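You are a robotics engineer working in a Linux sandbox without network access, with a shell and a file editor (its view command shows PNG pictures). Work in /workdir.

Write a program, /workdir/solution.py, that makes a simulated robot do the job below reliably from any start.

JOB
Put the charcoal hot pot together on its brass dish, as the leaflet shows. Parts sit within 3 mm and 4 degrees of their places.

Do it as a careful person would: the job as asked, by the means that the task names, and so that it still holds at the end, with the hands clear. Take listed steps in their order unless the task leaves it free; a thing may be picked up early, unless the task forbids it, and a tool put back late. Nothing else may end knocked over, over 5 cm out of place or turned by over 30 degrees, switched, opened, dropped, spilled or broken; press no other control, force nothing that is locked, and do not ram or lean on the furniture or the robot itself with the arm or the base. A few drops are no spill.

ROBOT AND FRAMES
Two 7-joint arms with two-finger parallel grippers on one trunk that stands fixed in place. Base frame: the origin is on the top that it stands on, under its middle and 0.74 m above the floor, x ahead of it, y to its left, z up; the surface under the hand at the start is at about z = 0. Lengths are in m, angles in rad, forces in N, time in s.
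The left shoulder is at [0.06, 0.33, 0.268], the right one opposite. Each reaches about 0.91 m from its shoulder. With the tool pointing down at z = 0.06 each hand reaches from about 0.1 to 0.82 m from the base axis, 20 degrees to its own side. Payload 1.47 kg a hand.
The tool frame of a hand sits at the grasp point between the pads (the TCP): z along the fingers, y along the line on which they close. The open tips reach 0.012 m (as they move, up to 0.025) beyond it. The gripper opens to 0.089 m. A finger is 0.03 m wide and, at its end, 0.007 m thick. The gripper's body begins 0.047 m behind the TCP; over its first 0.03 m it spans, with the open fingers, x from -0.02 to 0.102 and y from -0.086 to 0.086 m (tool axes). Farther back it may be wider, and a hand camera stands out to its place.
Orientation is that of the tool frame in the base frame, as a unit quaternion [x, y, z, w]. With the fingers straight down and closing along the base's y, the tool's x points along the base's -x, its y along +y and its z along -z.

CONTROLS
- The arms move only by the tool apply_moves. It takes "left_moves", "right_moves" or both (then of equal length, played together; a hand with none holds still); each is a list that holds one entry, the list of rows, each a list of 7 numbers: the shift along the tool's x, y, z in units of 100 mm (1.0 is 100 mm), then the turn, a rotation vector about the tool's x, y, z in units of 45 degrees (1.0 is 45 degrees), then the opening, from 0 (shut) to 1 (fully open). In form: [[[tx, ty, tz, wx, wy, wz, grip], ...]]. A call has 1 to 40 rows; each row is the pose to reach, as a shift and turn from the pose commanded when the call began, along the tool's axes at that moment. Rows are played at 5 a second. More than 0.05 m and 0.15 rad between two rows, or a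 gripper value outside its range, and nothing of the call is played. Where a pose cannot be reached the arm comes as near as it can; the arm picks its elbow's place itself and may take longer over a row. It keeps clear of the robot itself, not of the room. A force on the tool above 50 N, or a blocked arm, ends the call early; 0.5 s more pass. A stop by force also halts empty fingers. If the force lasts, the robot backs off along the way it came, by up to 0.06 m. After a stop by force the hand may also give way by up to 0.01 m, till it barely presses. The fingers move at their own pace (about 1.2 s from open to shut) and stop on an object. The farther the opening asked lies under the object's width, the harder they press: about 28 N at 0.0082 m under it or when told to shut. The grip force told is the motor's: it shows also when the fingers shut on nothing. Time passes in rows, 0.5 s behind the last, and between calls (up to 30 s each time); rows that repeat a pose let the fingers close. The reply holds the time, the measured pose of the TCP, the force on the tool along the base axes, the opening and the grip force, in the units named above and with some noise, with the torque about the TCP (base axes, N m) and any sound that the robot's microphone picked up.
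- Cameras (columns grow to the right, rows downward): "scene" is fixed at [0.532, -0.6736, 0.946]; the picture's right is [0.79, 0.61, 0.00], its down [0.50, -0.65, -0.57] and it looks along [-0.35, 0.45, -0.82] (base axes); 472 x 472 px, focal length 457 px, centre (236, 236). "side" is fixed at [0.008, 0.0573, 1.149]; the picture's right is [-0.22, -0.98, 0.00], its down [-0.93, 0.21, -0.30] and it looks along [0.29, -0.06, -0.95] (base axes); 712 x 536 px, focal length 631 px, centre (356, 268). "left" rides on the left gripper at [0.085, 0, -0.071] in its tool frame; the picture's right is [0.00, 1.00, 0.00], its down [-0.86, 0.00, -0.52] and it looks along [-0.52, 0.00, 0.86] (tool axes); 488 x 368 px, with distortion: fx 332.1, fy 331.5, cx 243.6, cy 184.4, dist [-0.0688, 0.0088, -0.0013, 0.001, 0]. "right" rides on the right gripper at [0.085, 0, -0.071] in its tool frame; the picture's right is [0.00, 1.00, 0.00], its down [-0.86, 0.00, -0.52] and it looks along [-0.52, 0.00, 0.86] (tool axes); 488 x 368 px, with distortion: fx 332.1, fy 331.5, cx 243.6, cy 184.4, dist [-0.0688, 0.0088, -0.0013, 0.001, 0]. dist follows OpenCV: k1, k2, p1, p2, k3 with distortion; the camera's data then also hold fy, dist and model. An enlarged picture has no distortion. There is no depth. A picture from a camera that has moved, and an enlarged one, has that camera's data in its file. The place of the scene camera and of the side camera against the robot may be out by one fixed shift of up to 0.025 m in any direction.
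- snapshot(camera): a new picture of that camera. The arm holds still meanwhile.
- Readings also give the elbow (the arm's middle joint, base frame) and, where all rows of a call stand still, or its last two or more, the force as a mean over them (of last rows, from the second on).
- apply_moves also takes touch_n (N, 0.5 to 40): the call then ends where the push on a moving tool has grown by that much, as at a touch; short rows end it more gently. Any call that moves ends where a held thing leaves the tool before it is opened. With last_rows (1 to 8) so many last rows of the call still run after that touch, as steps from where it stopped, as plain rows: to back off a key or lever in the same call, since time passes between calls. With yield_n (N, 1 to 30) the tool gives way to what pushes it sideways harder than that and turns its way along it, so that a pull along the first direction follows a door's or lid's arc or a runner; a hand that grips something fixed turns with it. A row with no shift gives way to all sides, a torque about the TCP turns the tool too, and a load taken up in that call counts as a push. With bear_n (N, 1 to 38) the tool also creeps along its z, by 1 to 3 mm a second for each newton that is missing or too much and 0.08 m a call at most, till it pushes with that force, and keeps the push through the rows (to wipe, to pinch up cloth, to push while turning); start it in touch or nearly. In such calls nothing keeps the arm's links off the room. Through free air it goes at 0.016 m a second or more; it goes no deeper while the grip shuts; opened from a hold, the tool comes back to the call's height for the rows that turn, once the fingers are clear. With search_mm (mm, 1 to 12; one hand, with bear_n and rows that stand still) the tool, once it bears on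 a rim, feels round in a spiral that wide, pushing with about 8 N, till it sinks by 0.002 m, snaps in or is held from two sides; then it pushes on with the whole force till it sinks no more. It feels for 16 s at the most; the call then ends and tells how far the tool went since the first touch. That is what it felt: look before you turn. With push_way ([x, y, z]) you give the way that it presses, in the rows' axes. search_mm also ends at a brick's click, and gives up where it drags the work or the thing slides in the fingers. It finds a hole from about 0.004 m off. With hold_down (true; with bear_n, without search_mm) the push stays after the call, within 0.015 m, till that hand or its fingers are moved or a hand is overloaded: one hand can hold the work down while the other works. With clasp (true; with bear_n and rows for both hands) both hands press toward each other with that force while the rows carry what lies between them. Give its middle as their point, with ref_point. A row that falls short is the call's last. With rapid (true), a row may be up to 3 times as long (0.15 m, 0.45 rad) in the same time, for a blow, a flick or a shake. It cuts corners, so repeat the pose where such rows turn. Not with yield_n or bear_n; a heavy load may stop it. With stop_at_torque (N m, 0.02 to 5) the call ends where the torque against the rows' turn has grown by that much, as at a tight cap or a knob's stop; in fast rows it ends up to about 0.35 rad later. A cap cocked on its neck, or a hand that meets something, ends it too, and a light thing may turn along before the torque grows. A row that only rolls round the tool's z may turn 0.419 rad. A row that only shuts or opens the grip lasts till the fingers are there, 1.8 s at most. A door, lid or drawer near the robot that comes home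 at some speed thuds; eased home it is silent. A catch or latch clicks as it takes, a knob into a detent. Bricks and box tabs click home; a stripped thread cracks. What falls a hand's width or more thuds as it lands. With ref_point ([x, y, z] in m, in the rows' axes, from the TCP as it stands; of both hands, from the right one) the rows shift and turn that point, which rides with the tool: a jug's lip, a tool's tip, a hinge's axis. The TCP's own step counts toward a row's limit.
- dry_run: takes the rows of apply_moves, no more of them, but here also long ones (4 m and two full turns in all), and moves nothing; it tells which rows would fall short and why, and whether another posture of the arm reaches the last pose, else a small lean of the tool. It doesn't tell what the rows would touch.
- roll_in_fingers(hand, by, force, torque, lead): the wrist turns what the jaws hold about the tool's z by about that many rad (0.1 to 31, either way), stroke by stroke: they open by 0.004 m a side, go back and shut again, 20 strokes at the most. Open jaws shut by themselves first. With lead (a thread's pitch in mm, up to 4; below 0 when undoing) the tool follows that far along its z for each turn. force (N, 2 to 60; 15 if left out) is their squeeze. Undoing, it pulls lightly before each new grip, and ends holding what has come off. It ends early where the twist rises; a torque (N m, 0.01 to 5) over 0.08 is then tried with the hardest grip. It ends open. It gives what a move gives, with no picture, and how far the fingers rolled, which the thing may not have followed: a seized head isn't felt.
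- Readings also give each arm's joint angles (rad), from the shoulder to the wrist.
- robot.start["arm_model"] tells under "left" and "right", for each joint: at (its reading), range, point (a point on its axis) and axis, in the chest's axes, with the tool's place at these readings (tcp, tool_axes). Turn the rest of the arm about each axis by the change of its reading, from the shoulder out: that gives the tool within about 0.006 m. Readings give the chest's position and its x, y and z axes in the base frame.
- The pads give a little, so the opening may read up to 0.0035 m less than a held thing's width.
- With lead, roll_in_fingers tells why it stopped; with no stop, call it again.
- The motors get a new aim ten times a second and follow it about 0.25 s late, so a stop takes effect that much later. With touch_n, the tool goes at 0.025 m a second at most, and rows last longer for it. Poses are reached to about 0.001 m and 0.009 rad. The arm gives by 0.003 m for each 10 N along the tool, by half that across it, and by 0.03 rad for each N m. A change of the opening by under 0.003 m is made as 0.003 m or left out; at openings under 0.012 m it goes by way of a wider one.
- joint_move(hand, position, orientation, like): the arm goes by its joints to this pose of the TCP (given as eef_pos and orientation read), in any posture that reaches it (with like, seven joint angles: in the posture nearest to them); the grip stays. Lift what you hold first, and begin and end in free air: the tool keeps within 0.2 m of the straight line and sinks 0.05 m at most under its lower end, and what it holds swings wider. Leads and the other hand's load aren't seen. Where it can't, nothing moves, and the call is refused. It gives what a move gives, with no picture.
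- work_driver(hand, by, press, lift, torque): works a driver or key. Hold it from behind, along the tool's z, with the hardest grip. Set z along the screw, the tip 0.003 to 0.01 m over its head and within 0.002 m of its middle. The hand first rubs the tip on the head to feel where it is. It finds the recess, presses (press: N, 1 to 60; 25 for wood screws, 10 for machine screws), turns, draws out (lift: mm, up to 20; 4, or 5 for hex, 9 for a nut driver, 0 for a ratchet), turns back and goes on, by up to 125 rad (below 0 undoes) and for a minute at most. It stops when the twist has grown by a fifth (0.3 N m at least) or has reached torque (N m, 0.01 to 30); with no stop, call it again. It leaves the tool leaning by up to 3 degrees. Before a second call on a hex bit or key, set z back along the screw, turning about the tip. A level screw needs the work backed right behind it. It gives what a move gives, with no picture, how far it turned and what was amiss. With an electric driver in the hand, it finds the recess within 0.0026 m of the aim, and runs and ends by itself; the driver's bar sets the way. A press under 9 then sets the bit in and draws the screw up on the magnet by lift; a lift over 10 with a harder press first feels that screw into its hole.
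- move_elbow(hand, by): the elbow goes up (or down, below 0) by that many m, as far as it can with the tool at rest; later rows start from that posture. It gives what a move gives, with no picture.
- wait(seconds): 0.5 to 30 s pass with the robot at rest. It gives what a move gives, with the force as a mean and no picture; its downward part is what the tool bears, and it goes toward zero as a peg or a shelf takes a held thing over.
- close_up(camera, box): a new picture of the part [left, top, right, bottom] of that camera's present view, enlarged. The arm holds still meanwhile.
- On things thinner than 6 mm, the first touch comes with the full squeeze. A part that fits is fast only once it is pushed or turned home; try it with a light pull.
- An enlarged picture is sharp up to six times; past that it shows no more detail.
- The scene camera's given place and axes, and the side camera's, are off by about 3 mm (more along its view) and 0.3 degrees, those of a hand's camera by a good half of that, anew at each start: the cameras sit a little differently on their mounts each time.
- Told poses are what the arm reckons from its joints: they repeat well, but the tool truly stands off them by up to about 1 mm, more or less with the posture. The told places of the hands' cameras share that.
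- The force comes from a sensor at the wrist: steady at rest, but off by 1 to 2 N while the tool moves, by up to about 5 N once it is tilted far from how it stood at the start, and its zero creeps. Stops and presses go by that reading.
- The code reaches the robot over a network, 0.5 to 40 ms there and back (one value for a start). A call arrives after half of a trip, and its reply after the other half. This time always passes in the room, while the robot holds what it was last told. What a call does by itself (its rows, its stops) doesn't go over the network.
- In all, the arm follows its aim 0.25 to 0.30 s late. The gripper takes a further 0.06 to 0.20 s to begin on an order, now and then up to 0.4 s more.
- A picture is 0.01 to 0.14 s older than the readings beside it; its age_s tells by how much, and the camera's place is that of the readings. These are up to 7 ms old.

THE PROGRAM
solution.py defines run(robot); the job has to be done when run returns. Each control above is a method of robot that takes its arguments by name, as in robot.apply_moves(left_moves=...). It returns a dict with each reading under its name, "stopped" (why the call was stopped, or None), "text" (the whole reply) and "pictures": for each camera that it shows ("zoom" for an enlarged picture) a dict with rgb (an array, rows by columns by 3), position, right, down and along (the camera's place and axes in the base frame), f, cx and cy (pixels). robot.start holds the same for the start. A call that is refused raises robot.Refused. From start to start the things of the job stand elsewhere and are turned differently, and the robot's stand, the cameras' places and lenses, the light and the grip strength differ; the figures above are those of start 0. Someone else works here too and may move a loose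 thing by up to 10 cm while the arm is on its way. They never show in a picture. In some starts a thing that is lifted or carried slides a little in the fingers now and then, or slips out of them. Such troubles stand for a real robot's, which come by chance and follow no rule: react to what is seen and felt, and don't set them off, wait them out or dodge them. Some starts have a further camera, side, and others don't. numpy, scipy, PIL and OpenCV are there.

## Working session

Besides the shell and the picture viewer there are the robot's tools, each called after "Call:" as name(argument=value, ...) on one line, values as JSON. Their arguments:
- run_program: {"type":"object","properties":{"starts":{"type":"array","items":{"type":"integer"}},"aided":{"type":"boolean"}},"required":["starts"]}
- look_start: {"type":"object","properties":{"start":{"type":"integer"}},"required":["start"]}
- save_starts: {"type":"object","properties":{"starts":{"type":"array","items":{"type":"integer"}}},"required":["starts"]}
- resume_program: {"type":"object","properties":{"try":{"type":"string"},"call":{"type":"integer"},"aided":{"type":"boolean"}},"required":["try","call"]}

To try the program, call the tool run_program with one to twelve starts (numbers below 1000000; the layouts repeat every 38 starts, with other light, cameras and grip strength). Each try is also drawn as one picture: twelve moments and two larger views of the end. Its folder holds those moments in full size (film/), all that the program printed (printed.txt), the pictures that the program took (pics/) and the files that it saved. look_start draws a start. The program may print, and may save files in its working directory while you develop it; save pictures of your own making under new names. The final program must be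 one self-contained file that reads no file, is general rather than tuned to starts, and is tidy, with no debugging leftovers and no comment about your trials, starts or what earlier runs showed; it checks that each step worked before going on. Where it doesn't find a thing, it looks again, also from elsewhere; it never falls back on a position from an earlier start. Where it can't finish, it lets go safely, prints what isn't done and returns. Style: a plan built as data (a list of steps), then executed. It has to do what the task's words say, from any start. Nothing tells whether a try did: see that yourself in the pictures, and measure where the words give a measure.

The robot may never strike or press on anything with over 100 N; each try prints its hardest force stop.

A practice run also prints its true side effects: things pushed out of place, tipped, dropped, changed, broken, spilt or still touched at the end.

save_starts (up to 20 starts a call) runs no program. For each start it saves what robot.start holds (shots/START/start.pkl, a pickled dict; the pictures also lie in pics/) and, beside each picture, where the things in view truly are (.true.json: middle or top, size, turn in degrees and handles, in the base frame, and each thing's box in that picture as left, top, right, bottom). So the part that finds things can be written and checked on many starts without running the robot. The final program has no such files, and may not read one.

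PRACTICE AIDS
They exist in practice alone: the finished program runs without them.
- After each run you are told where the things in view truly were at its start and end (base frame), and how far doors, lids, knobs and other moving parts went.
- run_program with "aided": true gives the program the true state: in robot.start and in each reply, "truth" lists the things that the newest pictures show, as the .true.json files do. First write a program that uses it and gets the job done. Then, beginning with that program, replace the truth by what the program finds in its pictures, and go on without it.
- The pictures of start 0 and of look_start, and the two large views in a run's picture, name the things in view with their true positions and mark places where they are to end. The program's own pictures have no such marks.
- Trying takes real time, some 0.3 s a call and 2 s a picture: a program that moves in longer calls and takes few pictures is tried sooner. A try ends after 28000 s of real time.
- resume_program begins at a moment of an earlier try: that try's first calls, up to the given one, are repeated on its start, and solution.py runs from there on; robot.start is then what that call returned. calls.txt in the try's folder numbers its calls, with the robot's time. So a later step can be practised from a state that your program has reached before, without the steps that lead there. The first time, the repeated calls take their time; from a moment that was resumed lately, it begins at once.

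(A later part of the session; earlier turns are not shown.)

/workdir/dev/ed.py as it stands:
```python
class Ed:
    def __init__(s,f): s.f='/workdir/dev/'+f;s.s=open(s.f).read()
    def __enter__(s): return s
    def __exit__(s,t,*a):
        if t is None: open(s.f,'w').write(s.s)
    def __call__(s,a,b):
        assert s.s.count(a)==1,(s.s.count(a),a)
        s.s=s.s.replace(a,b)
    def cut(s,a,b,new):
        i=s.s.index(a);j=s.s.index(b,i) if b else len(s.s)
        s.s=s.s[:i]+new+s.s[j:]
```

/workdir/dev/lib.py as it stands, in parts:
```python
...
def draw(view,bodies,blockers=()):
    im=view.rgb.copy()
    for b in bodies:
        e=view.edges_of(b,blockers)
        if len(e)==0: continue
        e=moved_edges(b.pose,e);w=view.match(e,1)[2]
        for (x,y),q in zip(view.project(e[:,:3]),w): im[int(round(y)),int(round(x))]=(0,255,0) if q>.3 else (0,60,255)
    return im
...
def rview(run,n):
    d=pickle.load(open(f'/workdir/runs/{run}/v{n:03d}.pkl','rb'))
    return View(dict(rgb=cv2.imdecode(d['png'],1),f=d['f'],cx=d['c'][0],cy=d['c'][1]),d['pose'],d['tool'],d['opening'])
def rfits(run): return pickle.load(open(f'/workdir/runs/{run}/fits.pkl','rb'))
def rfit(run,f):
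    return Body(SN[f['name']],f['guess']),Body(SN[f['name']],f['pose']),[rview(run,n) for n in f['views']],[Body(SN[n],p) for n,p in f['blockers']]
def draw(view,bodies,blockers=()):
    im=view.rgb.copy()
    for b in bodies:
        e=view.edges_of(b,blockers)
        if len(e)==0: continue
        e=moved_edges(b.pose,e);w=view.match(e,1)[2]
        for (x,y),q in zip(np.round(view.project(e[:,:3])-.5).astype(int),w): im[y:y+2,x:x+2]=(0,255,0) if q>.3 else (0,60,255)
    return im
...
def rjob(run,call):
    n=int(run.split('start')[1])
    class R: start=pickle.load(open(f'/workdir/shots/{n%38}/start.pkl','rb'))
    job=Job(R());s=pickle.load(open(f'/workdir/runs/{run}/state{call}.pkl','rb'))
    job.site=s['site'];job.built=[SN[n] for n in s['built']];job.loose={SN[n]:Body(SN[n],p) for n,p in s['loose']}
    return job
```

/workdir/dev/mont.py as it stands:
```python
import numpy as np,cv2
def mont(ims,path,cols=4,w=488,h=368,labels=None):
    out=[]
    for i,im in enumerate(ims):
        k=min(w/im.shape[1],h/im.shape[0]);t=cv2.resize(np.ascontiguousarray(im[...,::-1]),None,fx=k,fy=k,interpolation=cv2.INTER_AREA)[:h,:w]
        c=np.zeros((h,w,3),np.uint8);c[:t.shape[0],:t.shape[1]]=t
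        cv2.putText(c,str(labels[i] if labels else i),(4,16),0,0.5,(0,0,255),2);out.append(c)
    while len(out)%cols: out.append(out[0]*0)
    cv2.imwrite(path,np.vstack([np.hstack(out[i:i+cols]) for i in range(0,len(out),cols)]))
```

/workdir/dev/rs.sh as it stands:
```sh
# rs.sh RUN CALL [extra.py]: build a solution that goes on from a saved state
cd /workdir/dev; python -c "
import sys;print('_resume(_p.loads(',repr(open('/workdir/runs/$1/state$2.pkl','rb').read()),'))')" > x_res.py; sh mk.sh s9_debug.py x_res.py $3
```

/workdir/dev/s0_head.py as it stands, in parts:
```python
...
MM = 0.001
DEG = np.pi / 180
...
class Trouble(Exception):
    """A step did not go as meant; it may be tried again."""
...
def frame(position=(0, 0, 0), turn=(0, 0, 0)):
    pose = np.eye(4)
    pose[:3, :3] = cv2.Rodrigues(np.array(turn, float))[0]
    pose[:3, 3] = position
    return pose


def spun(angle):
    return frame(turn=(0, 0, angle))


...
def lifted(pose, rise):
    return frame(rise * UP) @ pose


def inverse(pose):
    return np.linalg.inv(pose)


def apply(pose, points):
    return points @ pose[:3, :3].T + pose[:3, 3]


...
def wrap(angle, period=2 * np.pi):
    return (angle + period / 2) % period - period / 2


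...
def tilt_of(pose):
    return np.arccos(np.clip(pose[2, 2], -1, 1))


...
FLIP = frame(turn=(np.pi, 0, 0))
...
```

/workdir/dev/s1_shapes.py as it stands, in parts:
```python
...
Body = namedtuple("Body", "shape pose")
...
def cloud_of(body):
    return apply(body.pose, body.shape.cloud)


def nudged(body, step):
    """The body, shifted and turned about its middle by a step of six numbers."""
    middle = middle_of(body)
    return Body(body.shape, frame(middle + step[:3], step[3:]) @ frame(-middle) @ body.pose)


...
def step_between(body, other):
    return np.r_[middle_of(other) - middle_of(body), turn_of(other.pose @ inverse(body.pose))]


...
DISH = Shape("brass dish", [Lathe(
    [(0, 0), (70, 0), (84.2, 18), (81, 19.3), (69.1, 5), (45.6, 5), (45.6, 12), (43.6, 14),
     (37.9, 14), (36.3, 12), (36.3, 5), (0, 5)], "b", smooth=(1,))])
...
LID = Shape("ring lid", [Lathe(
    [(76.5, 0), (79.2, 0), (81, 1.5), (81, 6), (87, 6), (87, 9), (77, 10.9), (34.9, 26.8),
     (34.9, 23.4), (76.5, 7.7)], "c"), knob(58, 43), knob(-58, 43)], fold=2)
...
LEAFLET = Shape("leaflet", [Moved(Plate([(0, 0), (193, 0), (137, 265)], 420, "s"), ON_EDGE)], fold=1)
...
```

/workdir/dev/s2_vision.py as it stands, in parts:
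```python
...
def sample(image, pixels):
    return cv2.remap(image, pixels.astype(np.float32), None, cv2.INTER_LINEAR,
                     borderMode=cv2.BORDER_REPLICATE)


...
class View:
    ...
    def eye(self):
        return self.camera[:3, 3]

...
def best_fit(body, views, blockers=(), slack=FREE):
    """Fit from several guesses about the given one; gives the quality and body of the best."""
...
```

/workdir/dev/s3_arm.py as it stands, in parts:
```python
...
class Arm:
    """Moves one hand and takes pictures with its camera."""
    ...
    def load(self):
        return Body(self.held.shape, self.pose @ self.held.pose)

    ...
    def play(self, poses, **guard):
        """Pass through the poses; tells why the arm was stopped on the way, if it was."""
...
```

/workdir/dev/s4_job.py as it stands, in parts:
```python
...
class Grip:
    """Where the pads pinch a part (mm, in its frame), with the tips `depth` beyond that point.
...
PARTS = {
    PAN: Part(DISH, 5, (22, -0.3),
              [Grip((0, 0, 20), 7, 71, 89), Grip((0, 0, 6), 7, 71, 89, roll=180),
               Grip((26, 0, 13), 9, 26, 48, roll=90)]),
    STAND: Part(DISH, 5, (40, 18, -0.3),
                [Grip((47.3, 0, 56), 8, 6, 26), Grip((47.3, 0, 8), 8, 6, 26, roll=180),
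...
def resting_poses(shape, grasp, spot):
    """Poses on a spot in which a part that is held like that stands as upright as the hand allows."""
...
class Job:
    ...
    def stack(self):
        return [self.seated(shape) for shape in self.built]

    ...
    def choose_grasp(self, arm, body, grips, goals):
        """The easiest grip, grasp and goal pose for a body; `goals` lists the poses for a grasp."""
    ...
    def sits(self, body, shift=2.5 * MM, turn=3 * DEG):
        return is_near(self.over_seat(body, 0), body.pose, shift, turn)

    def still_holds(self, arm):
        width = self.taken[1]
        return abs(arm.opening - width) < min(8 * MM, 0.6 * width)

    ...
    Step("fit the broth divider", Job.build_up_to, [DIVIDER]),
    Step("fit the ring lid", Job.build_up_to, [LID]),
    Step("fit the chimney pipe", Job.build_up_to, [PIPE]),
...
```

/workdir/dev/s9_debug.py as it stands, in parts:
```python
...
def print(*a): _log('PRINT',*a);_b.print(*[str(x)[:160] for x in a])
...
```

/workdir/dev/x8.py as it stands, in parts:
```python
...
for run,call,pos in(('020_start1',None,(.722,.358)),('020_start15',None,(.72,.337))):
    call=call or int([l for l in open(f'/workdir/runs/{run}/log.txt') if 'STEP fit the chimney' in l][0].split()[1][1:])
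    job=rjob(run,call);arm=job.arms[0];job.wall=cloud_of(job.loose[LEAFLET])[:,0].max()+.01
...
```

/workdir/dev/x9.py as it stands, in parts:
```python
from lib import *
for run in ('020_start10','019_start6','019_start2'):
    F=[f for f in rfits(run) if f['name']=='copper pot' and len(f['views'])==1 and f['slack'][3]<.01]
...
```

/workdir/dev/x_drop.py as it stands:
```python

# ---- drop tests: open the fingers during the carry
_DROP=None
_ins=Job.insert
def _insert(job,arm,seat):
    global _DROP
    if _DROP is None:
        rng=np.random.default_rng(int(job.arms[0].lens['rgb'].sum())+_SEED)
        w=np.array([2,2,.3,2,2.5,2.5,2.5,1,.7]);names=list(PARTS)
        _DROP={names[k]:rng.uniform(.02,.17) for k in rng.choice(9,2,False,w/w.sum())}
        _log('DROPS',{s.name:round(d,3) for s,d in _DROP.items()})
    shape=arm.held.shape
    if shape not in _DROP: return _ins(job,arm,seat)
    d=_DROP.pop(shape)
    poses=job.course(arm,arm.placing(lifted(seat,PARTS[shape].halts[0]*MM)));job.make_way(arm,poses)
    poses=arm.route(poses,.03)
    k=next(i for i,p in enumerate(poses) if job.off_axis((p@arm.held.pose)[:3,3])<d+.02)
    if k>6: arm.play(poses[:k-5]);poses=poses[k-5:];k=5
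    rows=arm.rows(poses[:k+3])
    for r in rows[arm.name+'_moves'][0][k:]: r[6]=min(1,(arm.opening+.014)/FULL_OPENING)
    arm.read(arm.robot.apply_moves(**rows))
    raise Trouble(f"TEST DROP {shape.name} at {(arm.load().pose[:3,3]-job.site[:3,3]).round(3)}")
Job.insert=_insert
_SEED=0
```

```bash
cd /workdir/dev && python - <<'E'
from ed import Ed
with Ed('s4_job.py') as e:
    e("""        self.built = []
        self.loose = {}
""","""        self.built = []
        self.offsets = {DISH: np.zeros(2)}  # how far each fitted part is off the dish's axis
        self.loose = {}
""")
    e("""        on_site = inverse(self.site) @ nudged(body, np.linalg.solve(firmness, pull)).pose
""","""        step = np.linalg.solve(firmness, pull)
        step[:2] += self.offsets[base] / 2
        on_site = inverse(self.site) @ nudged(body, step).pose
""")
    e("""        Gives None if the part does not show there, or if it is held and its base does not show.
""","""        Its seat is taken to be halfway between its base's axis and the dish's, lest errors add up.
        Gives None if the part does not show there, or if it is held and its base does not show.
""")
    e("""        self.built.append(shape)
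        self.tried.clear()
""","""        self.built.append(shape)
        self.offsets[shape] = (body.pose - self.site)[:2, 3] + self.offsets[PARTS[shape].base] / 2
        self.tried.clear()
""")
    e("def sits(self, body, shift=2.5 * MM, turn=3 * DEG):","def sits(self, body, shift=2.3 * MM, turn=3 * DEG):")
    e("""              [Grip((58, 0, 35), 7, 17.5, 32), Grip((78, 0, 5), 9, 10, 32, roll=101, spin=90)]),
""","""              [Grip((58, 0, 35), 7, 17.5, 32), Grip((78, 0, 5), 9, 10, 32, roll=101, spin=90),
               *(Grip((59, 0, 16.5), 9, 59, 76, roll=198, spin=spin) for spin in (30, 90, 150))]),
""")
with Ed('s9_debug.py') as e:
    e("        job.window=s.get(","        job.offsets={p:s.get('offsets',{}).get(p.name,np.zeros(2)) for p in job.built}\n        job.window=s.get(")
    e("window=job.window,","window=job.window,offsets={p.name:o for p,o in job.offsets.items()},")
    e("'window',round(wrap(job.window)/DEG,1))","'window',round(wrap(job.window)/DEG,1),'offset',(job.offsets[p]*1000).round(1))")
with Ed('x_drop.py') as e:
    e("    if k>6: arm.play(poses[:k-5]);poses=poses[k-5:];k=5\n","    if k>6: arm.play(poses[:k-5]+[poses[k-6]]);poses=poses[k-6:];k=6\n    if not job.still_holds(arm): raise Trouble('lost')\n")
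E
cat > x10.py <<'E'
from lib import *
Arm.can_follow=lambda *a:True
run='022_start57';call=int([l for l in open(f'/workdir/runs/{run}/log.txt') if 'STEP fit the ring' in l][0].split()[1][1:]);print(call)
job=rjob(run,call);arm=job.arms[1];job.wall=cloud_of(job.loose[LEAFLET])[:,0].max()+.01
F=[f for f in rfits(run) if f['name']=='ring lid' and f['q']>.45 and f['pose'][2,2]<0][-1]
spot=np.array([.289,-.427,0])
P=[F['pose']]
for t,d in ((180,0),(160,0),(160,1.5),(160,3),(160,-1.5)):
    p=spun(d)@frame(turn=(t*DEG,0,0))@frame(-LID.middle);P.append(frame((.45,-.45,.01))@lifted(p,-apply(p,LID.cloud)[:,2].min()))
for p in P:
    t=time.time();c=job.choose_grasp(arm,Body(LID,p),PARTS[LID].grips,lambda g:resting_poses(LID,g,spot))
    print(round(tilt_of(p)/DEG),f'g{PARTS[LID].grips.index(c[0])} {tilt_of(p@c[1]@FLIP)/DEG:.0f}/{tilt_of(c[2]@c[1]@FLIP)/DEG:.0f}->{tilt_of(c[2])/DEG:.0f} {time.time()-t:.0f}s' if c else 'none')
E
python x10.py
```

```text
379
178 g2 50/65->67 5s
180 g4 48/65->67 5s
160 g1 59/65->36 6s
160 g2 36/65->67 4s
160 g1 59/65->36 6s
160 g1 59/65->36 7s
```

```bash
cd /workdir/dev && sh rs.sh 022_start57 379; sed -n 425,431p /workdir/runs/022_start57/calls.txt | cut -c1-100
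```

```text
1771 ../solution.py
425 792.0 s apply_moves
426 792.0 s close_up
427 792.1 s dry_run
428 794.8 s apply_moves
429 794.8 s close_up
430 802.2 s dry_run
431 806.8 s apply_moves
```

Call:
resume_program(try="022_start57", call=429, aided=true)

```text
start 57: the program ran to its end; ended at 1585 s after 385 calls; force stops 1, the hardest at 50 N; side effects: none; picture: runs/023_start57/film.png
truly, at the start (base frame, m): brass dish middle [0.358, -0.082, 0.01], turned 28.0 degrees; ash pan middle [0.223, 0.135, 0.023], turned -120.0 degrees; brass fire stand middle [0.211, 0.318, 0.041], turned 51.0 degrees; iron grate middle [0.187, -0.283, 0.025], turned 90.0 degrees; charcoal briquette middle [0.316, 0.104, 0.03], turned -40.0 degrees; copper hot pot middle [0.509, 0.282, 0.07], turned -179.0 degrees; broth divider middle [0.218, -0.45, 0.031], turned -64.0 degrees; copper ring lid middle [0.489, -0.467, 0.031], turned 20.0 degrees; chimney pipe middle [0.448, 0.083, 0.036], turned -91.0 degrees; damper cap middle [0.348, -0.26, 0.027], turned 101.0 degrees; white board middle [0.363, 0.24, 0.005], turned -90.0 degrees; hot pot leaflet middle [0.644, -0.042, 0.133], turned -88.0 degrees; cream board middle [0.344, -0.379, 0.005], turned -89.0 degrees
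truly, at the end (base frame, m): brass dish middle [0.358, -0.082, 0.01], turned 28.0 degrees; ash pan middle [0.359, -0.082, 0.018], turned -69.0 degrees; brass fire stand middle [0.358, -0.082, 0.036], turned 19.0 degrees; iron grate middle [0.359, -0.082, 0.06], turned 109.0 degrees; charcoal briquette middle [0.358, -0.083, 0.071], turned -41.0 degrees; copper hot pot middle [0.358, -0.082, 0.117], turned -162.0 degrees; broth divider middle [0.353, -0.064, 0.094], turned 18.0 degrees; copper ring lid middle [0.359, -0.081, 0.141], turned -162.0 degrees; chimney pipe middle [0.358, -0.081, 0.191], turned -102.0 degrees; damper cap middle [0.358, -0.081, 0.227], turned 121.0 degrees; white board middle [0.363, 0.24, 0.005], turned -90.0 degrees; cream board middle [0.344, -0.379, 0.005], turned -89.0 degrees; bamboo tray middle [0.528, 0.6, 0.011], turned -90.0 degrees
fit the ring lid: neither hand has a way to take the ring lid as it lies
fit the ring lid: the right hand was stopped in row 16 (right hand): the force on the tool passed its limit at 50 N (the readings are from after the stop); the 
fit the ring lid: the right hand was stopped in row 10 (right hand): the arm was blocked (hand on something outside); the commanded pose is now the measured one
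fit the ring lid: the right hand was stopped in row 15 (right hand): the arm was blocked; the commanded pose is now the measured one
fit the ring lid: neither hand has a way to take the ring lid as it lies
The hot pot is put together.
robot 1585s real 1444s cpu 171s pics 90
```

```bash
cd /workdir/runs/023_start57; awk '/STEP fit the ring lid/,/STEP fit the chimney/' log.txt | grep -v -E "fit#" | cut -c1-210 | head -60; ls film
```

```text
 794.8 c0 STEP fit the ring lid
 812.9 c13   sweep ring lid [(0.23, [418.0, -286.0, 25.0], 0), (0.17, [436.0, -295.0, 30.0], 1)]
 812.9 c13   sweep ring lid [(0.35, [426.0, -283.0, 26.0], 176), (0.32, [433.0, -285.0, 30.0], 158), (0.31, [431.0, -286.0, 40.0], 158)]
 831.0 c19  located ring lid [ 423.7 -280.3   53.4] tilt 177.9 yaw 132.2 [ 423.4 -279.6   32.1]
 831.0 c19  grasp right none
 844.6 c21   park left [-0.09 -0.65  0.    2.39  0.03  1.1  -0.1 ]
 844.6 c21  grasp right none
 850.8 c24  grasp left none
 856.9 c26   park right [-0.3  -0.46 -0.22  2.24  0.06  1.1  -0.53]
 856.9 c26  grasp left none
 869.1 c35  spot [ 0.289 -0.426  0.   ]
 875.5 c41  located ring lid [ 423.5 -280.5   53.5] tilt 177.9 yaw 122.0 [ 423.3 -279.7   32.2]
 875.5 c42    dry right hand would fall short: row 12, 13, 14, 15 (row 12: joint 4 at its end (1 is at the shoulder); short by 0.015 m and 0.175 rad; no clear posture reaches the last pose from here; it does wi
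 875.5 c42   cannot follow
 875.5 c43  grasp right pitch 132 [0.31 0.12 0.05 1.4  0.81 0.32] [ 0.28 -0.58  0.07 -2.77  0.25 -1.11] tilt 67
 885.7 c44   grip right 0.076 0.0756
 895.6 c48   feel None left [-0.  -0.1  0.1] F [-0.2, -0.8, 1.1] None
 897.3 c49   grip right 0 0.0581
 922.8 c57   feel None left [ -0.5   0.1 -34.7] F [2.4, -1.3, -0.1] stopped in row 6 (right hand): the force on the tool changed
 924.1 c58   grip right 0.014 0.0139
 926.6 c59   feel None left [ 1.  -0.8  0.4] F [2.7, -0.5, -1.5] None
 926.6 c59 PRINT fit the ring lid: neither hand has a way to take the ring lid as it lies
 929.1 c60   feel None left [-0.6  0.1  0. ] F [2.4, -0.2, -2.7] None
 941.7 c64   park right [-1.01 -0.48  0.36  2.22  0.38  1.16 -0.8 ]
 947.8 c66   park left [-0.09 -0.65 -0.01  2.39  0.02  1.1  -0.1 ]
 973.5 c84   sweep ring lid [(0.21, [364.0, -602.0, 27.0], 9)]
 973.5 c84   sweep ring lid [(0.72, [381.0, -604.0, 22.0], 164), (0.36, [378.0, -607.0, 46.0], 152), (0.21, [350.0, -550.0, 86.0], 69)]
 982.6 c90  located ring lid [ 383.4 -598.6   43.1] tilt 163.9 yaw -44.8 [ 380.9 -603.9   22.6]
 992.7 c94   relate broth divider [-0. -0. -0.] tilt 0.1 yaw -0.3
 992.7 c94  grasp right none
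1002.3 c96   park left [-0.07 -0.65 -0.01  2.39  0.02  1.1  -0.09]
1002.3 c96  grasp right none
1002.3 c96  grasp left none
1008.5 c98   park right [-0.47 -0.45 -0.08  2.23  0.13  1.1  -0.6 ]
1008.5 c98  grasp left none
1020.7 c107  spot [ 0.433 -0.417  0.   ]
1028.7 c113  located ring lid [ 383.5 -598.7   42.9] tilt 164.0 yaw -38.1 [ 380.9 -604.    22.5]
1028.7 c114  grasp right pitch 101 [ 0.47 -0.87  0.07  0.59  1.08 -0.23] [ 0.32 -0.42  0.1   2.51  0.57 -0.99] tilt 36
1038.4 c115   grip right 0.032 0.0324
1038.4 c116    STOP stopped in row 16 (right hand): the force on the tool passed its limit at 50 N (the readings are from after the stop); the commanded pose is now the measured one None
1042.0 c116 PRINT fit the ring lid: the right hand was stopped in row 16 (right hand): the force on the tool passed its limit at 50 N (the readings are from after the stop); the commanded pose is now the measur
1043.8 c117   feel None left [ -8.2 -48.8  33.1] F [1.0, -0.5, 0.0] stopped in row 3 (right hand): the arm was blocked (hand on 
1049.8 c119   park right [-0.7  -0.45  0.1   2.23  0.24  1.12 -0.68]
1055.9 c121   park left [-0.06 -0.65 -0.02  2.38  0.01  1.11 -0.08]
1069.7 c131  located ring lid [ 383.4 -598.7   42.9] tilt 163.9 yaw -42.7 [ 380.9 -604.    22.5]
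1077.9 c135   relate broth divider [-0.1 -0.  -0. ] tilt 0.1 yaw -0.4
1077.9 c135  grasp right none
1087.2 c137   park left [-0.06 -0.65 -0.03  2.39  0.01  1.1  -0.08]
1087.2 c137  grasp right none
1087.2 c137  grasp left none
1093.3 c139   park right [-0.72 -0.45  0.12  2.23  0.25  1.12 -0.69]
1093.3 c139  grasp left none
1106.6 c149  spot [ 0.433 -0.418  0.   ]
1114.6 c155  located ring lid [ 383.6 -598.7   42.8] tilt 164.0 yaw -38.3 [ 381.  -604.    22.4]
1114.6 c156  grasp right pitch 101 [ 0.47 -0.87  0.07 -2.56  1.08 -0.24] [ 0.41 -0.44  0.1   0.44  1.14 -0.  ] tilt 36
1124.9 c157   grip right 0.032 0.0319
1129.5 c159    STOP stopped in row 10 (right hand): the arm was blocked (hand on something outside); the commanded pose is now the measured one None
1131.9 c159 PRINT fit the ring lid: the right hand was stopped in row 10 (right hand): the arm was blocked (hand on something outside); the commanded pose is now the measured one
1132.8 c160   feel None left [ -8.4 -36.1  32.9] F [0.9, -0.2, 0.2] stopped in row 3 (right hand): the arm was blocked (hand on 
1143.2 c163   park right [-0.67 -0.45  0.08  2.23  0.23  1.12 -0.66]
00_0s.png
01_54s.png
02_96s.png
03_165s.png
04_234s.png
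05_371s.png
06_519s.png
07_753s.png
08_890s.png
09_1098s.png
10_1287s.png
11_1585s.png
```

View /workdir/runs/023_start57/film.png

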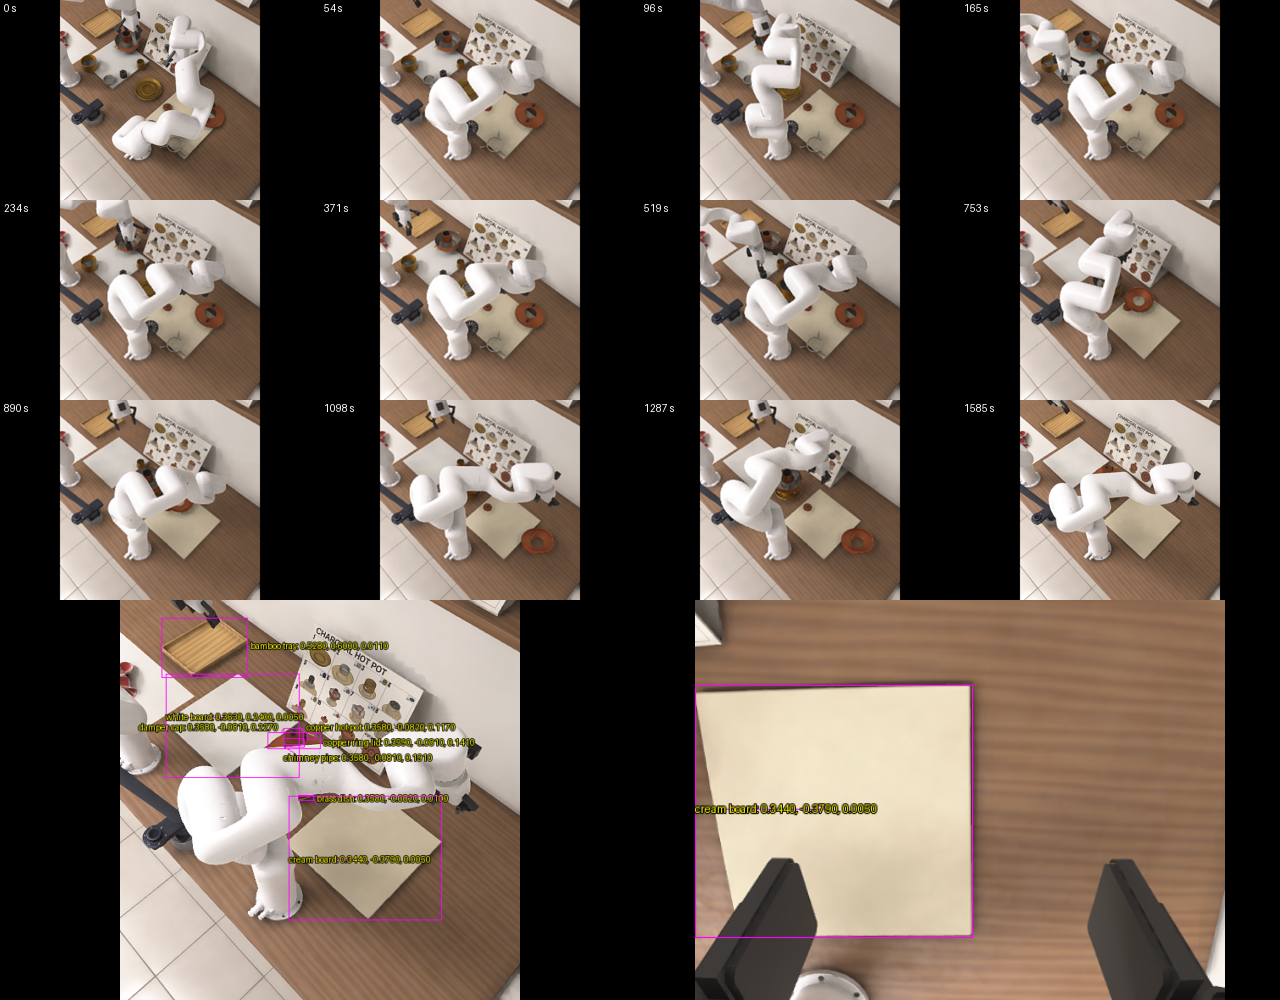

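```bash
cd /workdir/dev; awk '/STEP fit the ring lid/,/STEP fit the chimney/' ../runs/023_start57/log.txt | grep -E "grasp right p|STOP|feel|grip|located" | cut -c1-170 | tail -32 | head -18; cat > x11.py <<'E'
from lib import *
ims=[]
for run in ('022_start57','023_start57'):
    V=[rview(run,int(f[-7:-4])) for f in sorted(glob.glob(f'/workdir/runs/{run}/v*.pkl'))]
    def ymin(v):
        c=np.array([[0,0],[1,0],[0,1],[1,1]])*v.size;r=np.c_[(c-v.centre)/v.focal,np.ones(4)]@v.camera[:3,:3].T
        return (v.eye[1]+r[:,1]*v.eye[2]/np.maximum(-r[:,2],.1)).min()
    V.sort(key=ymin);ims+=[V[0].rgb,V[2].rgb];print([round(ymin(v),2) for v in V[:3]])
from PIL import Image
Image.fromarray(np.vstack([np.hstack([cv2.resize(i,(488,368)) for i in ims[k:k+2]]) for k in (0,2)])).save('/workdir/dev/m.png')
E
python x11.py
```

```text
1043.8 c117   feel None left [ -8.2 -48.8  33.1] F [1.0, -0.5, 0.0] stopped in row 3 (right hand): the arm was blocked (hand on 
1069.7 c131  located ring lid [ 383.4 -598.7   42.9] tilt 163.9 yaw -42.7 [ 380.9 -604.    22.5]
1114.6 c155  located ring lid [ 383.6 -598.7   42.8] tilt 164.0 yaw -38.3 [ 381.  -604.    22.4]
1114.6 c156  grasp right pitch 101 [ 0.47 -0.87  0.07 -2.56  1.08 -0.24] [ 0.41 -0.44  0.1   0.44  1.14 -0.  ] tilt 36
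1124.9 c157   grip right 0.032 0.0319
1129.5 c159    STOP stopped in row 10 (right hand): the arm was blocked (hand on something outside); the commanded pose is now the measured one None
1132.8 c160   feel None left [ -8.4 -36.1  32.9] F [0.9, -0.2, 0.2] stopped in row 3 (right hand): the arm was blocked (hand on 
1164.3 c175  located ring lid [ 383.4 -598.7   42.7] tilt 164.0 yaw -46.3 [ 380.8 -603.9   22.3]
1208.9 c199  located ring lid [ 383.5 -598.5   43.1] tilt 163.9 yaw -37.4 [ 381.  -603.9   22.7]
1208.9 c200  grasp right pitch 100 [ 0.46 -0.87  0.07  0.28  0.8  -0.81] [ 0.3  -0.32  0.09  2.52  0.58 -0.98] tilt 34
1219.7 c201   grip right 0.032 0.0317
1219.7 c202    STOP stopped in row 15 (right hand): the arm was blocked; the commanded pose is now the measured one None
1225.7 c203   feel None left [-18.3 -17.4  14.1] F [1.7, -0.3, 0.0] stopped in row 6 (right hand): the arm was blocked; the comm
1251.7 c217  located ring lid [ 383.4 -598.6   42.9] tilt 164.0 yaw -41.0 [ 380.9 -603.9   22.4]
1295.7 c241  located ring lid [ 383.4 -598.8   42.8] tilt 164.0 yaw -32.5 [ 380.8 -604.1   22.4]
1295.7 c242  grasp right pitch 100 [ 0.45 -0.89  0.07 -2.95  0.7  -0.91] [ 0.37 -0.46  0.09  0.57  1.14  0.01] tilt 34
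1305.3 c243   grip right 0.032 0.0324
1319.1 c248   feel None left [-0.6  0.9 -0.2] F [1.8, -0.4, 0.1] None
[np.float64(-1.52), np.float64(-1.49), np.float64(-1.1)]
[np.float64(-1.24), np.float64(-1.13), np.float64(-1.01)]
```

View /workdir/dev/m.png

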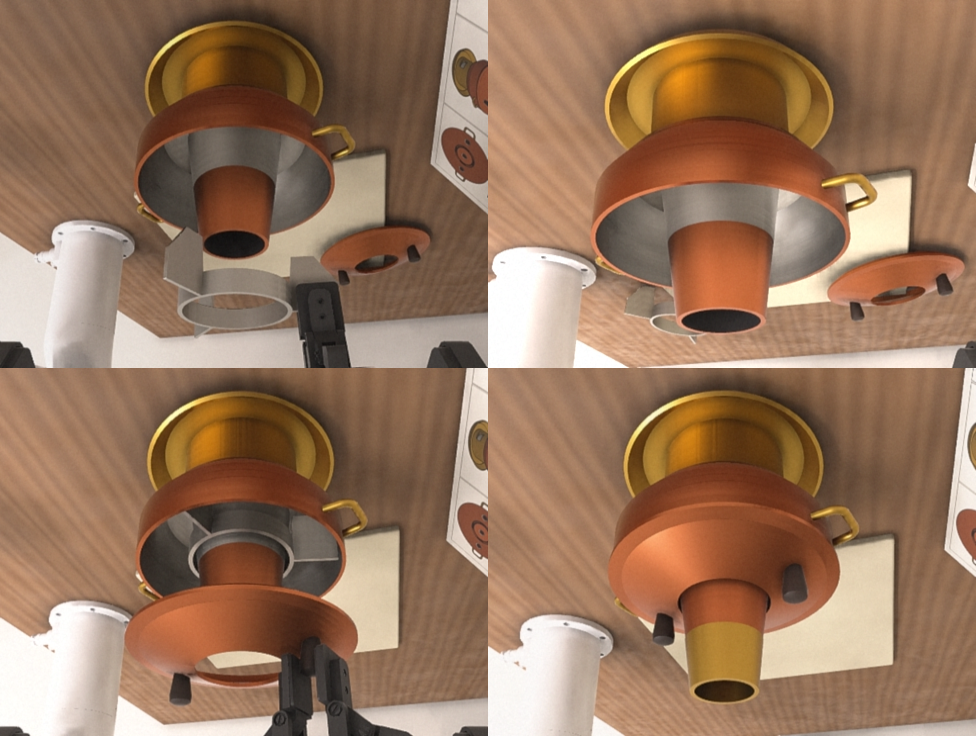

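```bash
cd /workdir/dev; cat > x12.py <<'E'
from lib import *
from PIL import Image
rows=[]
for run in ['022_start57','022_start39','022_start41','022_start47','022_start51','019_start2','019_start0','019_start20']:
    D=[]
    for f in sorted(glob.glob(f'/workdir/runs/{run}/v*.pkl')):
        d=pickle.load(open(f,'rb'));D.append(d)
    ys,xs=np.meshgrid(np.arange(1.5,-1.5,-.0025),np.arange(.5,.2,-.0025));P=np.stack([xs,ys,0*xs],-1)
    st=[]
    for d in D:
        if abs(d['pose'][1,2])<.5 and len(st)>20: continue
        im=cv2.imdecode(d['png'],1);L=(P-d['pose'][:3,3])@d['pose'][:3,:3];px=L[...,:2]/np.maximum(L[...,2:],.01)*d['f']+d['c']
        ok=(px>0).all(2)&(px<im.shape[1::-1]).all(2);s=sample(im,px).astype(np.float32);s[~ok]=np.nan;st.append(s)
    m=np.nan_to_num(np.nanmedian(np.array(st[::2]),0)).astype(np.uint8).copy()
    for y in np.arange(-1.4,1.5,.2): cv2.putText(m,f'|{y:.1f}',(int((1.5-y)/.0025),12),0,.4,(0,255,0))
    cv2.putText(m,run,(5,110),0,.5,(255,255,0));rows.append(m)
Image.fromarray(np.vstack(rows)).save('m.png')
E
python x12.py 2>/dev/null
```

```text
(no output)
```

View /workdir/dev/m.png

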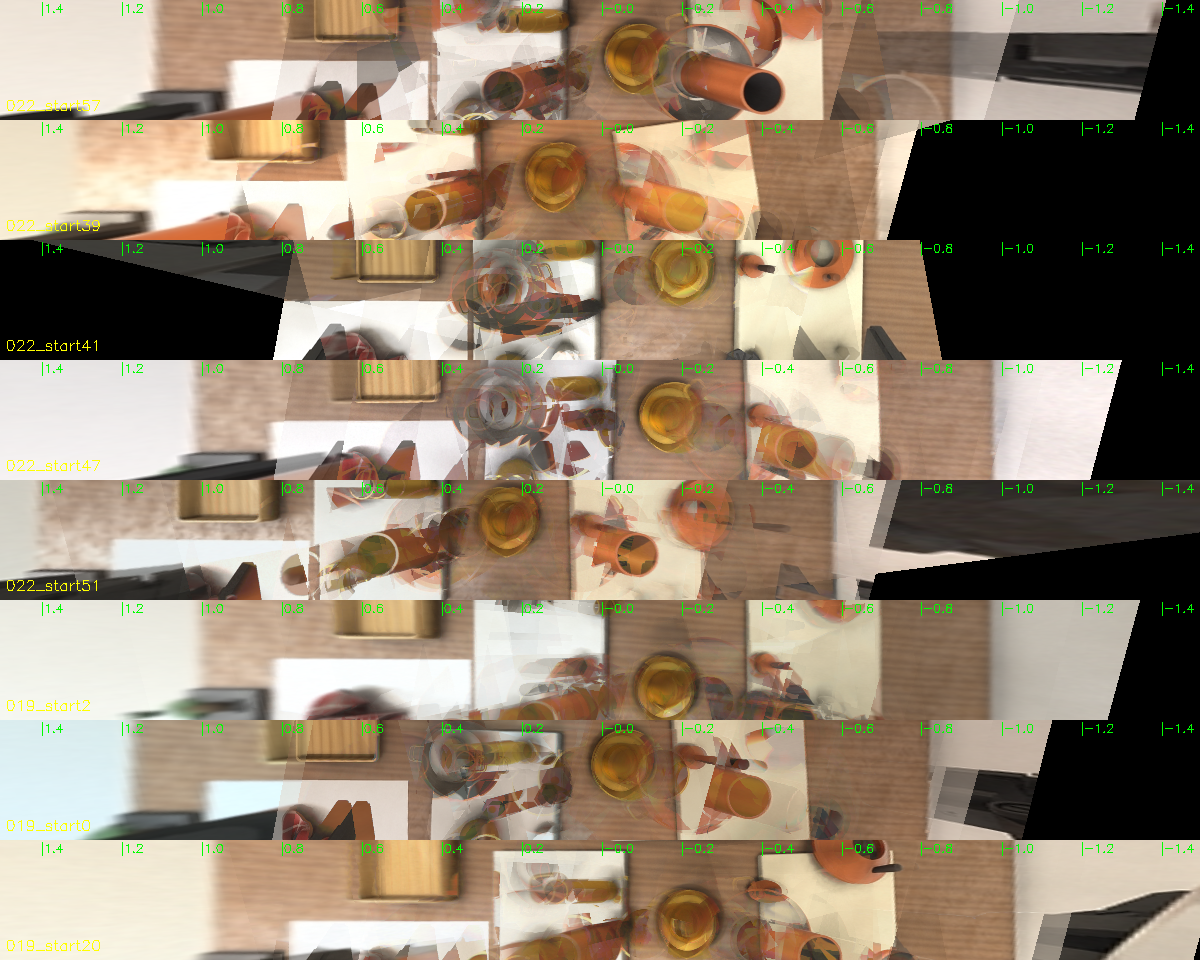

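```bash
cd /workdir/dev && python - <<'E'
from ed import Ed
with Ed('s4_job.py') as e:
    e("""ELBOW_ROOM = 0.028 ""","""SIDE_ROOM = 0.75  # the arms keep within this much to the right of the dish: a wall stands beyond
ELBOW_ROOM = 0.028 """)
    e("""    def arm_for(self, point):
""","""    def off_walls(self, points):
        return min(self.wall - points[:, 0].max(), points[:, 1].min() - self.site[1, 3] + SIDE_ROOM)

    def arm_for(self, point):
""")
    e("points[:, 0].max() < self.wall - ELBOW_ROOM","self.off_walls(points) > ELBOW_ROOM")
    e("0.02), self.wall - points[:, 0].max())","0.02), self.off_walls(points))")
E
cat t4.py; grep -n "def scan" -A12 s4_job.py; python - <<'E'
import json,glob
for n in range(26):
    T={}
    for f in glob.glob(f'/workdir/shots/{n}/pics/*.true.json')+glob.glob(f'/workdir/shots/{n}/*.true.json'):
        j=json.load(open(f));j=j['things'] if isinstance(j,dict) else j
        T.update({t['name']:t for t in j})
    d=T.get('brass dish');t=T.get('bamboo tray')
    print(n,d and d['centre'][1],t and t['centre'][1],d and t and round(d['centre'][1]-t['centre'][1]+1.475,3),end=' | ')
E
```

```text
from lib import *
from types import SimpleNamespace as NS
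Arm.can_follow=lambda *a:True
S={}
def play(arm,poses,**k):
    P=[arm.pose]+poses;S['rows']+=len(poses)
    d=max(length((inverse(a)@b)[:3,3]) for a,b in zip(P,P[1:]));r=max(length(turn_of(inverse(a)@b)) for a,b in zip(P,P[1:]))
    if d>.05 or r>.15: S['ev'].append(f'ROW {d:.3f} {r:.3f}')
    bad=sum(arm.strain(p)==np.inf for p in poses)
    if bad: S['ev'].append(f"{S['at']}:strain{arm.name[0]}{bad}")
    c=clearance(np.vstack([arm.cloud(p) for p in poses[::2]]),job.other(arm).limbs(),.1);S['arm']=min(S['arm'],c)
    arm.pose=poses[-1];arm.opening=arm.asked_opening or S['w']
Arm.play=play;Arm.raise_elbow=lambda a:0
Arm.look=lambda a,p=None:NS(fingers=[])
import lib;lib.best_fit=lambda b,*a:(1,b)
Job.relate=lambda j,b,*a:b
_pk=Job.park
def park(j,a): S['ev'].append(f"{S['at']}:park{a.name[0]}");_pk(j,a)
Job.park=park
for n in map(int,sys.argv[1:]):
    class R: start=pickle.load(open(f'../shots/{n}/start.pkl','rb'))
    T={t['name']:t for f in glob.glob(f'/workdir/shots/{n}/pics/*.true.json') for t in (lambda T:T['things'] if isinstance(T,dict) else T)(json.load(open(f)))}
    if 'brass dish' not in T: print(n,'no dish');continue
    job=Job(R());job.built=[DISH];S.update(rows=0,ev=[],arm=1,at='cal');t=time.time()
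    job.site=frame((*T['brass dish']['centre'][:2],0),(0,0,n*1.3));job.loose={s:tbody(T[NT[s]]) for s in EASIEST_FIRST if NT[s] in T}
    if 'hot pot leaflet' in T: job.loose[LEAFLET]=Body(LEAFLET,frame((*T['hot pot leaflet']['centre'][:2],0),(0,0,(T['hot pot leaflet']['yaw']+90)*DEG))@frame((-.0965,0,0)))
    for a in job.arms: _pk(job,a)
    for a in job.arms:
        k=len(job.look_round(a,job.seated(DISH)))
        if k<3: S['ev'].append(f'round{a.name[0]}{k}')
    for s,part in PARTS.items():
        S['at']=s.name.split()[-1];S['w']=part.grips[0].width
        if s in job.loose:
          try:
            b=job.loose[s];m=middle_of(b)
            k=len(job.look_at(job.arm_for(m),m,.25+.7*s.height))
            if k<2: S['ev'].append(f"{S['at']}:look{k}")
            goals=[job.seated(s).pose@spun(t) for t in around(s.fold or 12)]
            arm,goal=job.pick(b,part.grips[:1],lambda g:goals)
            job.insert(arm,goal);job.let_go(arm);job.side_views()
          except Trouble as e: S['ev'].append(f"{S['at']}:{e}");[setattr(a,'held',None) for a in job.arms]
          job.loose.pop(s,None)
        job.built.append(s);job.tried.clear()
    print(n,job.site[:2,3].round(2),len(T),'rows',S['rows'],'arm gap',round(S['arm']*1000),S['ev'],round(time.time()-t),flush=True)
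216:    def scan(self, pitch=0.3, near=0.04, far=0.62, wide=0.62):
217-        """Sweep both cameras over the table on either side of the site."""
218-        views = []
219-        for arm in self.arms:
220-            self.park(self.other(arm))
221-            for aside in (0.1, 0.27, 0.44):
222-                with suppress(OutOfReach):
223-                    self.travel(arm, self.overhead(arm, aside, pitch))
224-                views.append(arm.look())
225-        return Sweep(views, (near, self.site[1, 3] - wide), (far, self.site[1, 3] + wide))
226-
227-    def pictures(self, arm, sights, points):
228-        """Pictures from those of the viewpoints that the hand can get to."""
0 -0.05 None None | 1 0.119 0.8 0.794 | 2 -0.162 None None | 3 -0.203 None None | 4 -0.195 None None | 5 0.0 0.7 0.775 | 6 -0.161 None None | 7 -0.05 None None | 8 -0.046 None None | 9 -0.166 None None | 10 -0.206 None None | 11 -0.164 None None | 12 -0.151 None None | 13 0.234 None None | 14 -0.169 None None | 15 -0.075 None None | 16 -0.084 None None | 17 -0.062 None None | 18 -0.162 None None | 19 -0.082 None None | 20 -0.218 None None | 21 -0.141 None None | 22 -0.08 None None | 23 -0.186 None None | 24 -0.071 None None | 25 -0.153 None None | 
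```

```bash
cd /workdir/dev && sed "s/    for a in job.arms: _pk(job,a)/    for s in (LID,DIVIDER):\n        if s in job.loose: job.loose[s]=nudged(job.loose[s],np.r_[0,-.1,-.01,0,0,0])\n    for a in job.arms: _pk(job,a)/" t4.py > t5.py; (python t5.py 9 13 12 > o1.txt &  python t5.py 7 1 16 > o2.txt; wait); cat o1.txt o2.txt
```

```text
9 [ 0.36 -0.17] 13 rows 1864 arm gap 51 [] 10
13 [0.4  0.23] 13 rows 1827 arm gap 62 ['cal:strainl3', 'divider:strainr2'] 11
12 [ 0.32 -0.15] 13 rows 1850 arm gap 46 [] 10
7 [ 0.4  -0.05] 13 rows 1836 arm gap 55 ['cal:strainl3'] 10
1 [0.36 0.12] 14 rows 1771 arm gap 46 [] 10
16 [ 0.34 -0.08] 13 rows 1824 arm gap 34 ['cal:strainr3'] 11
```

```bash
cd /workdir/dev && cat > x13.py <<'E'
from lib import *
from PIL import Image
run='022_start57';F=rfits(run);ims=[]
for f in F[37:39]:
    g,b,vs,bl=rfit(run,f);ims.append(draw(vs[0],[b],bl))
    for k in range(3):
        q,b=best_fit(b,vs,bl);s=step_between(g,b);print(f['views'],round(q,2),(s[:3]*1000).round(1),(s[3:]/DEG).round(1))
    ims.append(draw(vs[0],[b],bl))
Image.fromarray(np.vstack([np.hstack([cv2.resize(i,(488,368)) for i in ims[k:k+2]]) for k in (0,2)])).save('m.png')
E
python x13.py; grep -h "PRINT" ../runs/0{19,20,22}*/log.txt | grep -v -E "TEST|neither|put together" | sed 's/.*PRINT //' | cut -c1-110 | sed 's/in row [0-9]*//' | sort | uniq -c | sort -rn | head -30
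```

```text
[44] 0.8 [ -2.5   3.4 -10.8] [ 4.6  2.2 -0. ]
[44] 0.81 [ -2.5   3.5 -10.8] [ 4.7  2.2 -0. ]
[44] 0.81 [ -2.5   3.5 -10.8] [ 4.7  2.2 -0. ]
[45] 0.7 [ -1.6   2.6 -10.6] [4.6 2.1 0. ]
[45] 0.7 [ -1.6   2.6 -10.5] [4.6 2.1 0. ]
[45] 0.7 [ -1.6   2.6 -10.5] [4.6 2.1 0. ]
      9 fit the chimney pipe: the chimney pipe is nowhere to be seen
      5 fit the broth divider: the right hand was stopped  (right hand): the held thing left the tool; the com
      3 Not done: fit the chimney pipe; fit the damper cap; take the hands clear
      2 fit the iron grate: the iron grate has moved
      2 fit the damper cap: the damper cap has moved
      2 fit the copper pot: the left hand was stopped  (left hand): the held thing left the tool; the commande
      2 fit the chimney pipe: the chimney pipe has moved
      2 fit the ash pan: the ash pan has moved
      1 fit the ring lid: the right hand was stopped  (right hand): the held thing left the tool; the command
      1 fit the iron grate: the right hand was stopped  (right hand): the held thing left the tool; the comman
      1 fit the iron grate: the right hand was stopped  (right hand): the held thing left the tool; the comma
      1 fit the fire stand: the fire stand is not over its seat
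      1 fit the copper pot: the left hand was stopped  (left hand): the held thing left the tool; the command
      1 fit the chimney pipe: the ring lid has left its seat
      1 fit the chimney pipe: the left hand fell short
      1 fit the charcoal briquette: the fingers met something on their way to the charcoal briquette
      1 fit the charcoal briquette: the charcoal briquette has moved
      1 Not done: fit the ring lid; fit the chimney pipe; fit the damper cap; take the hands clear
```

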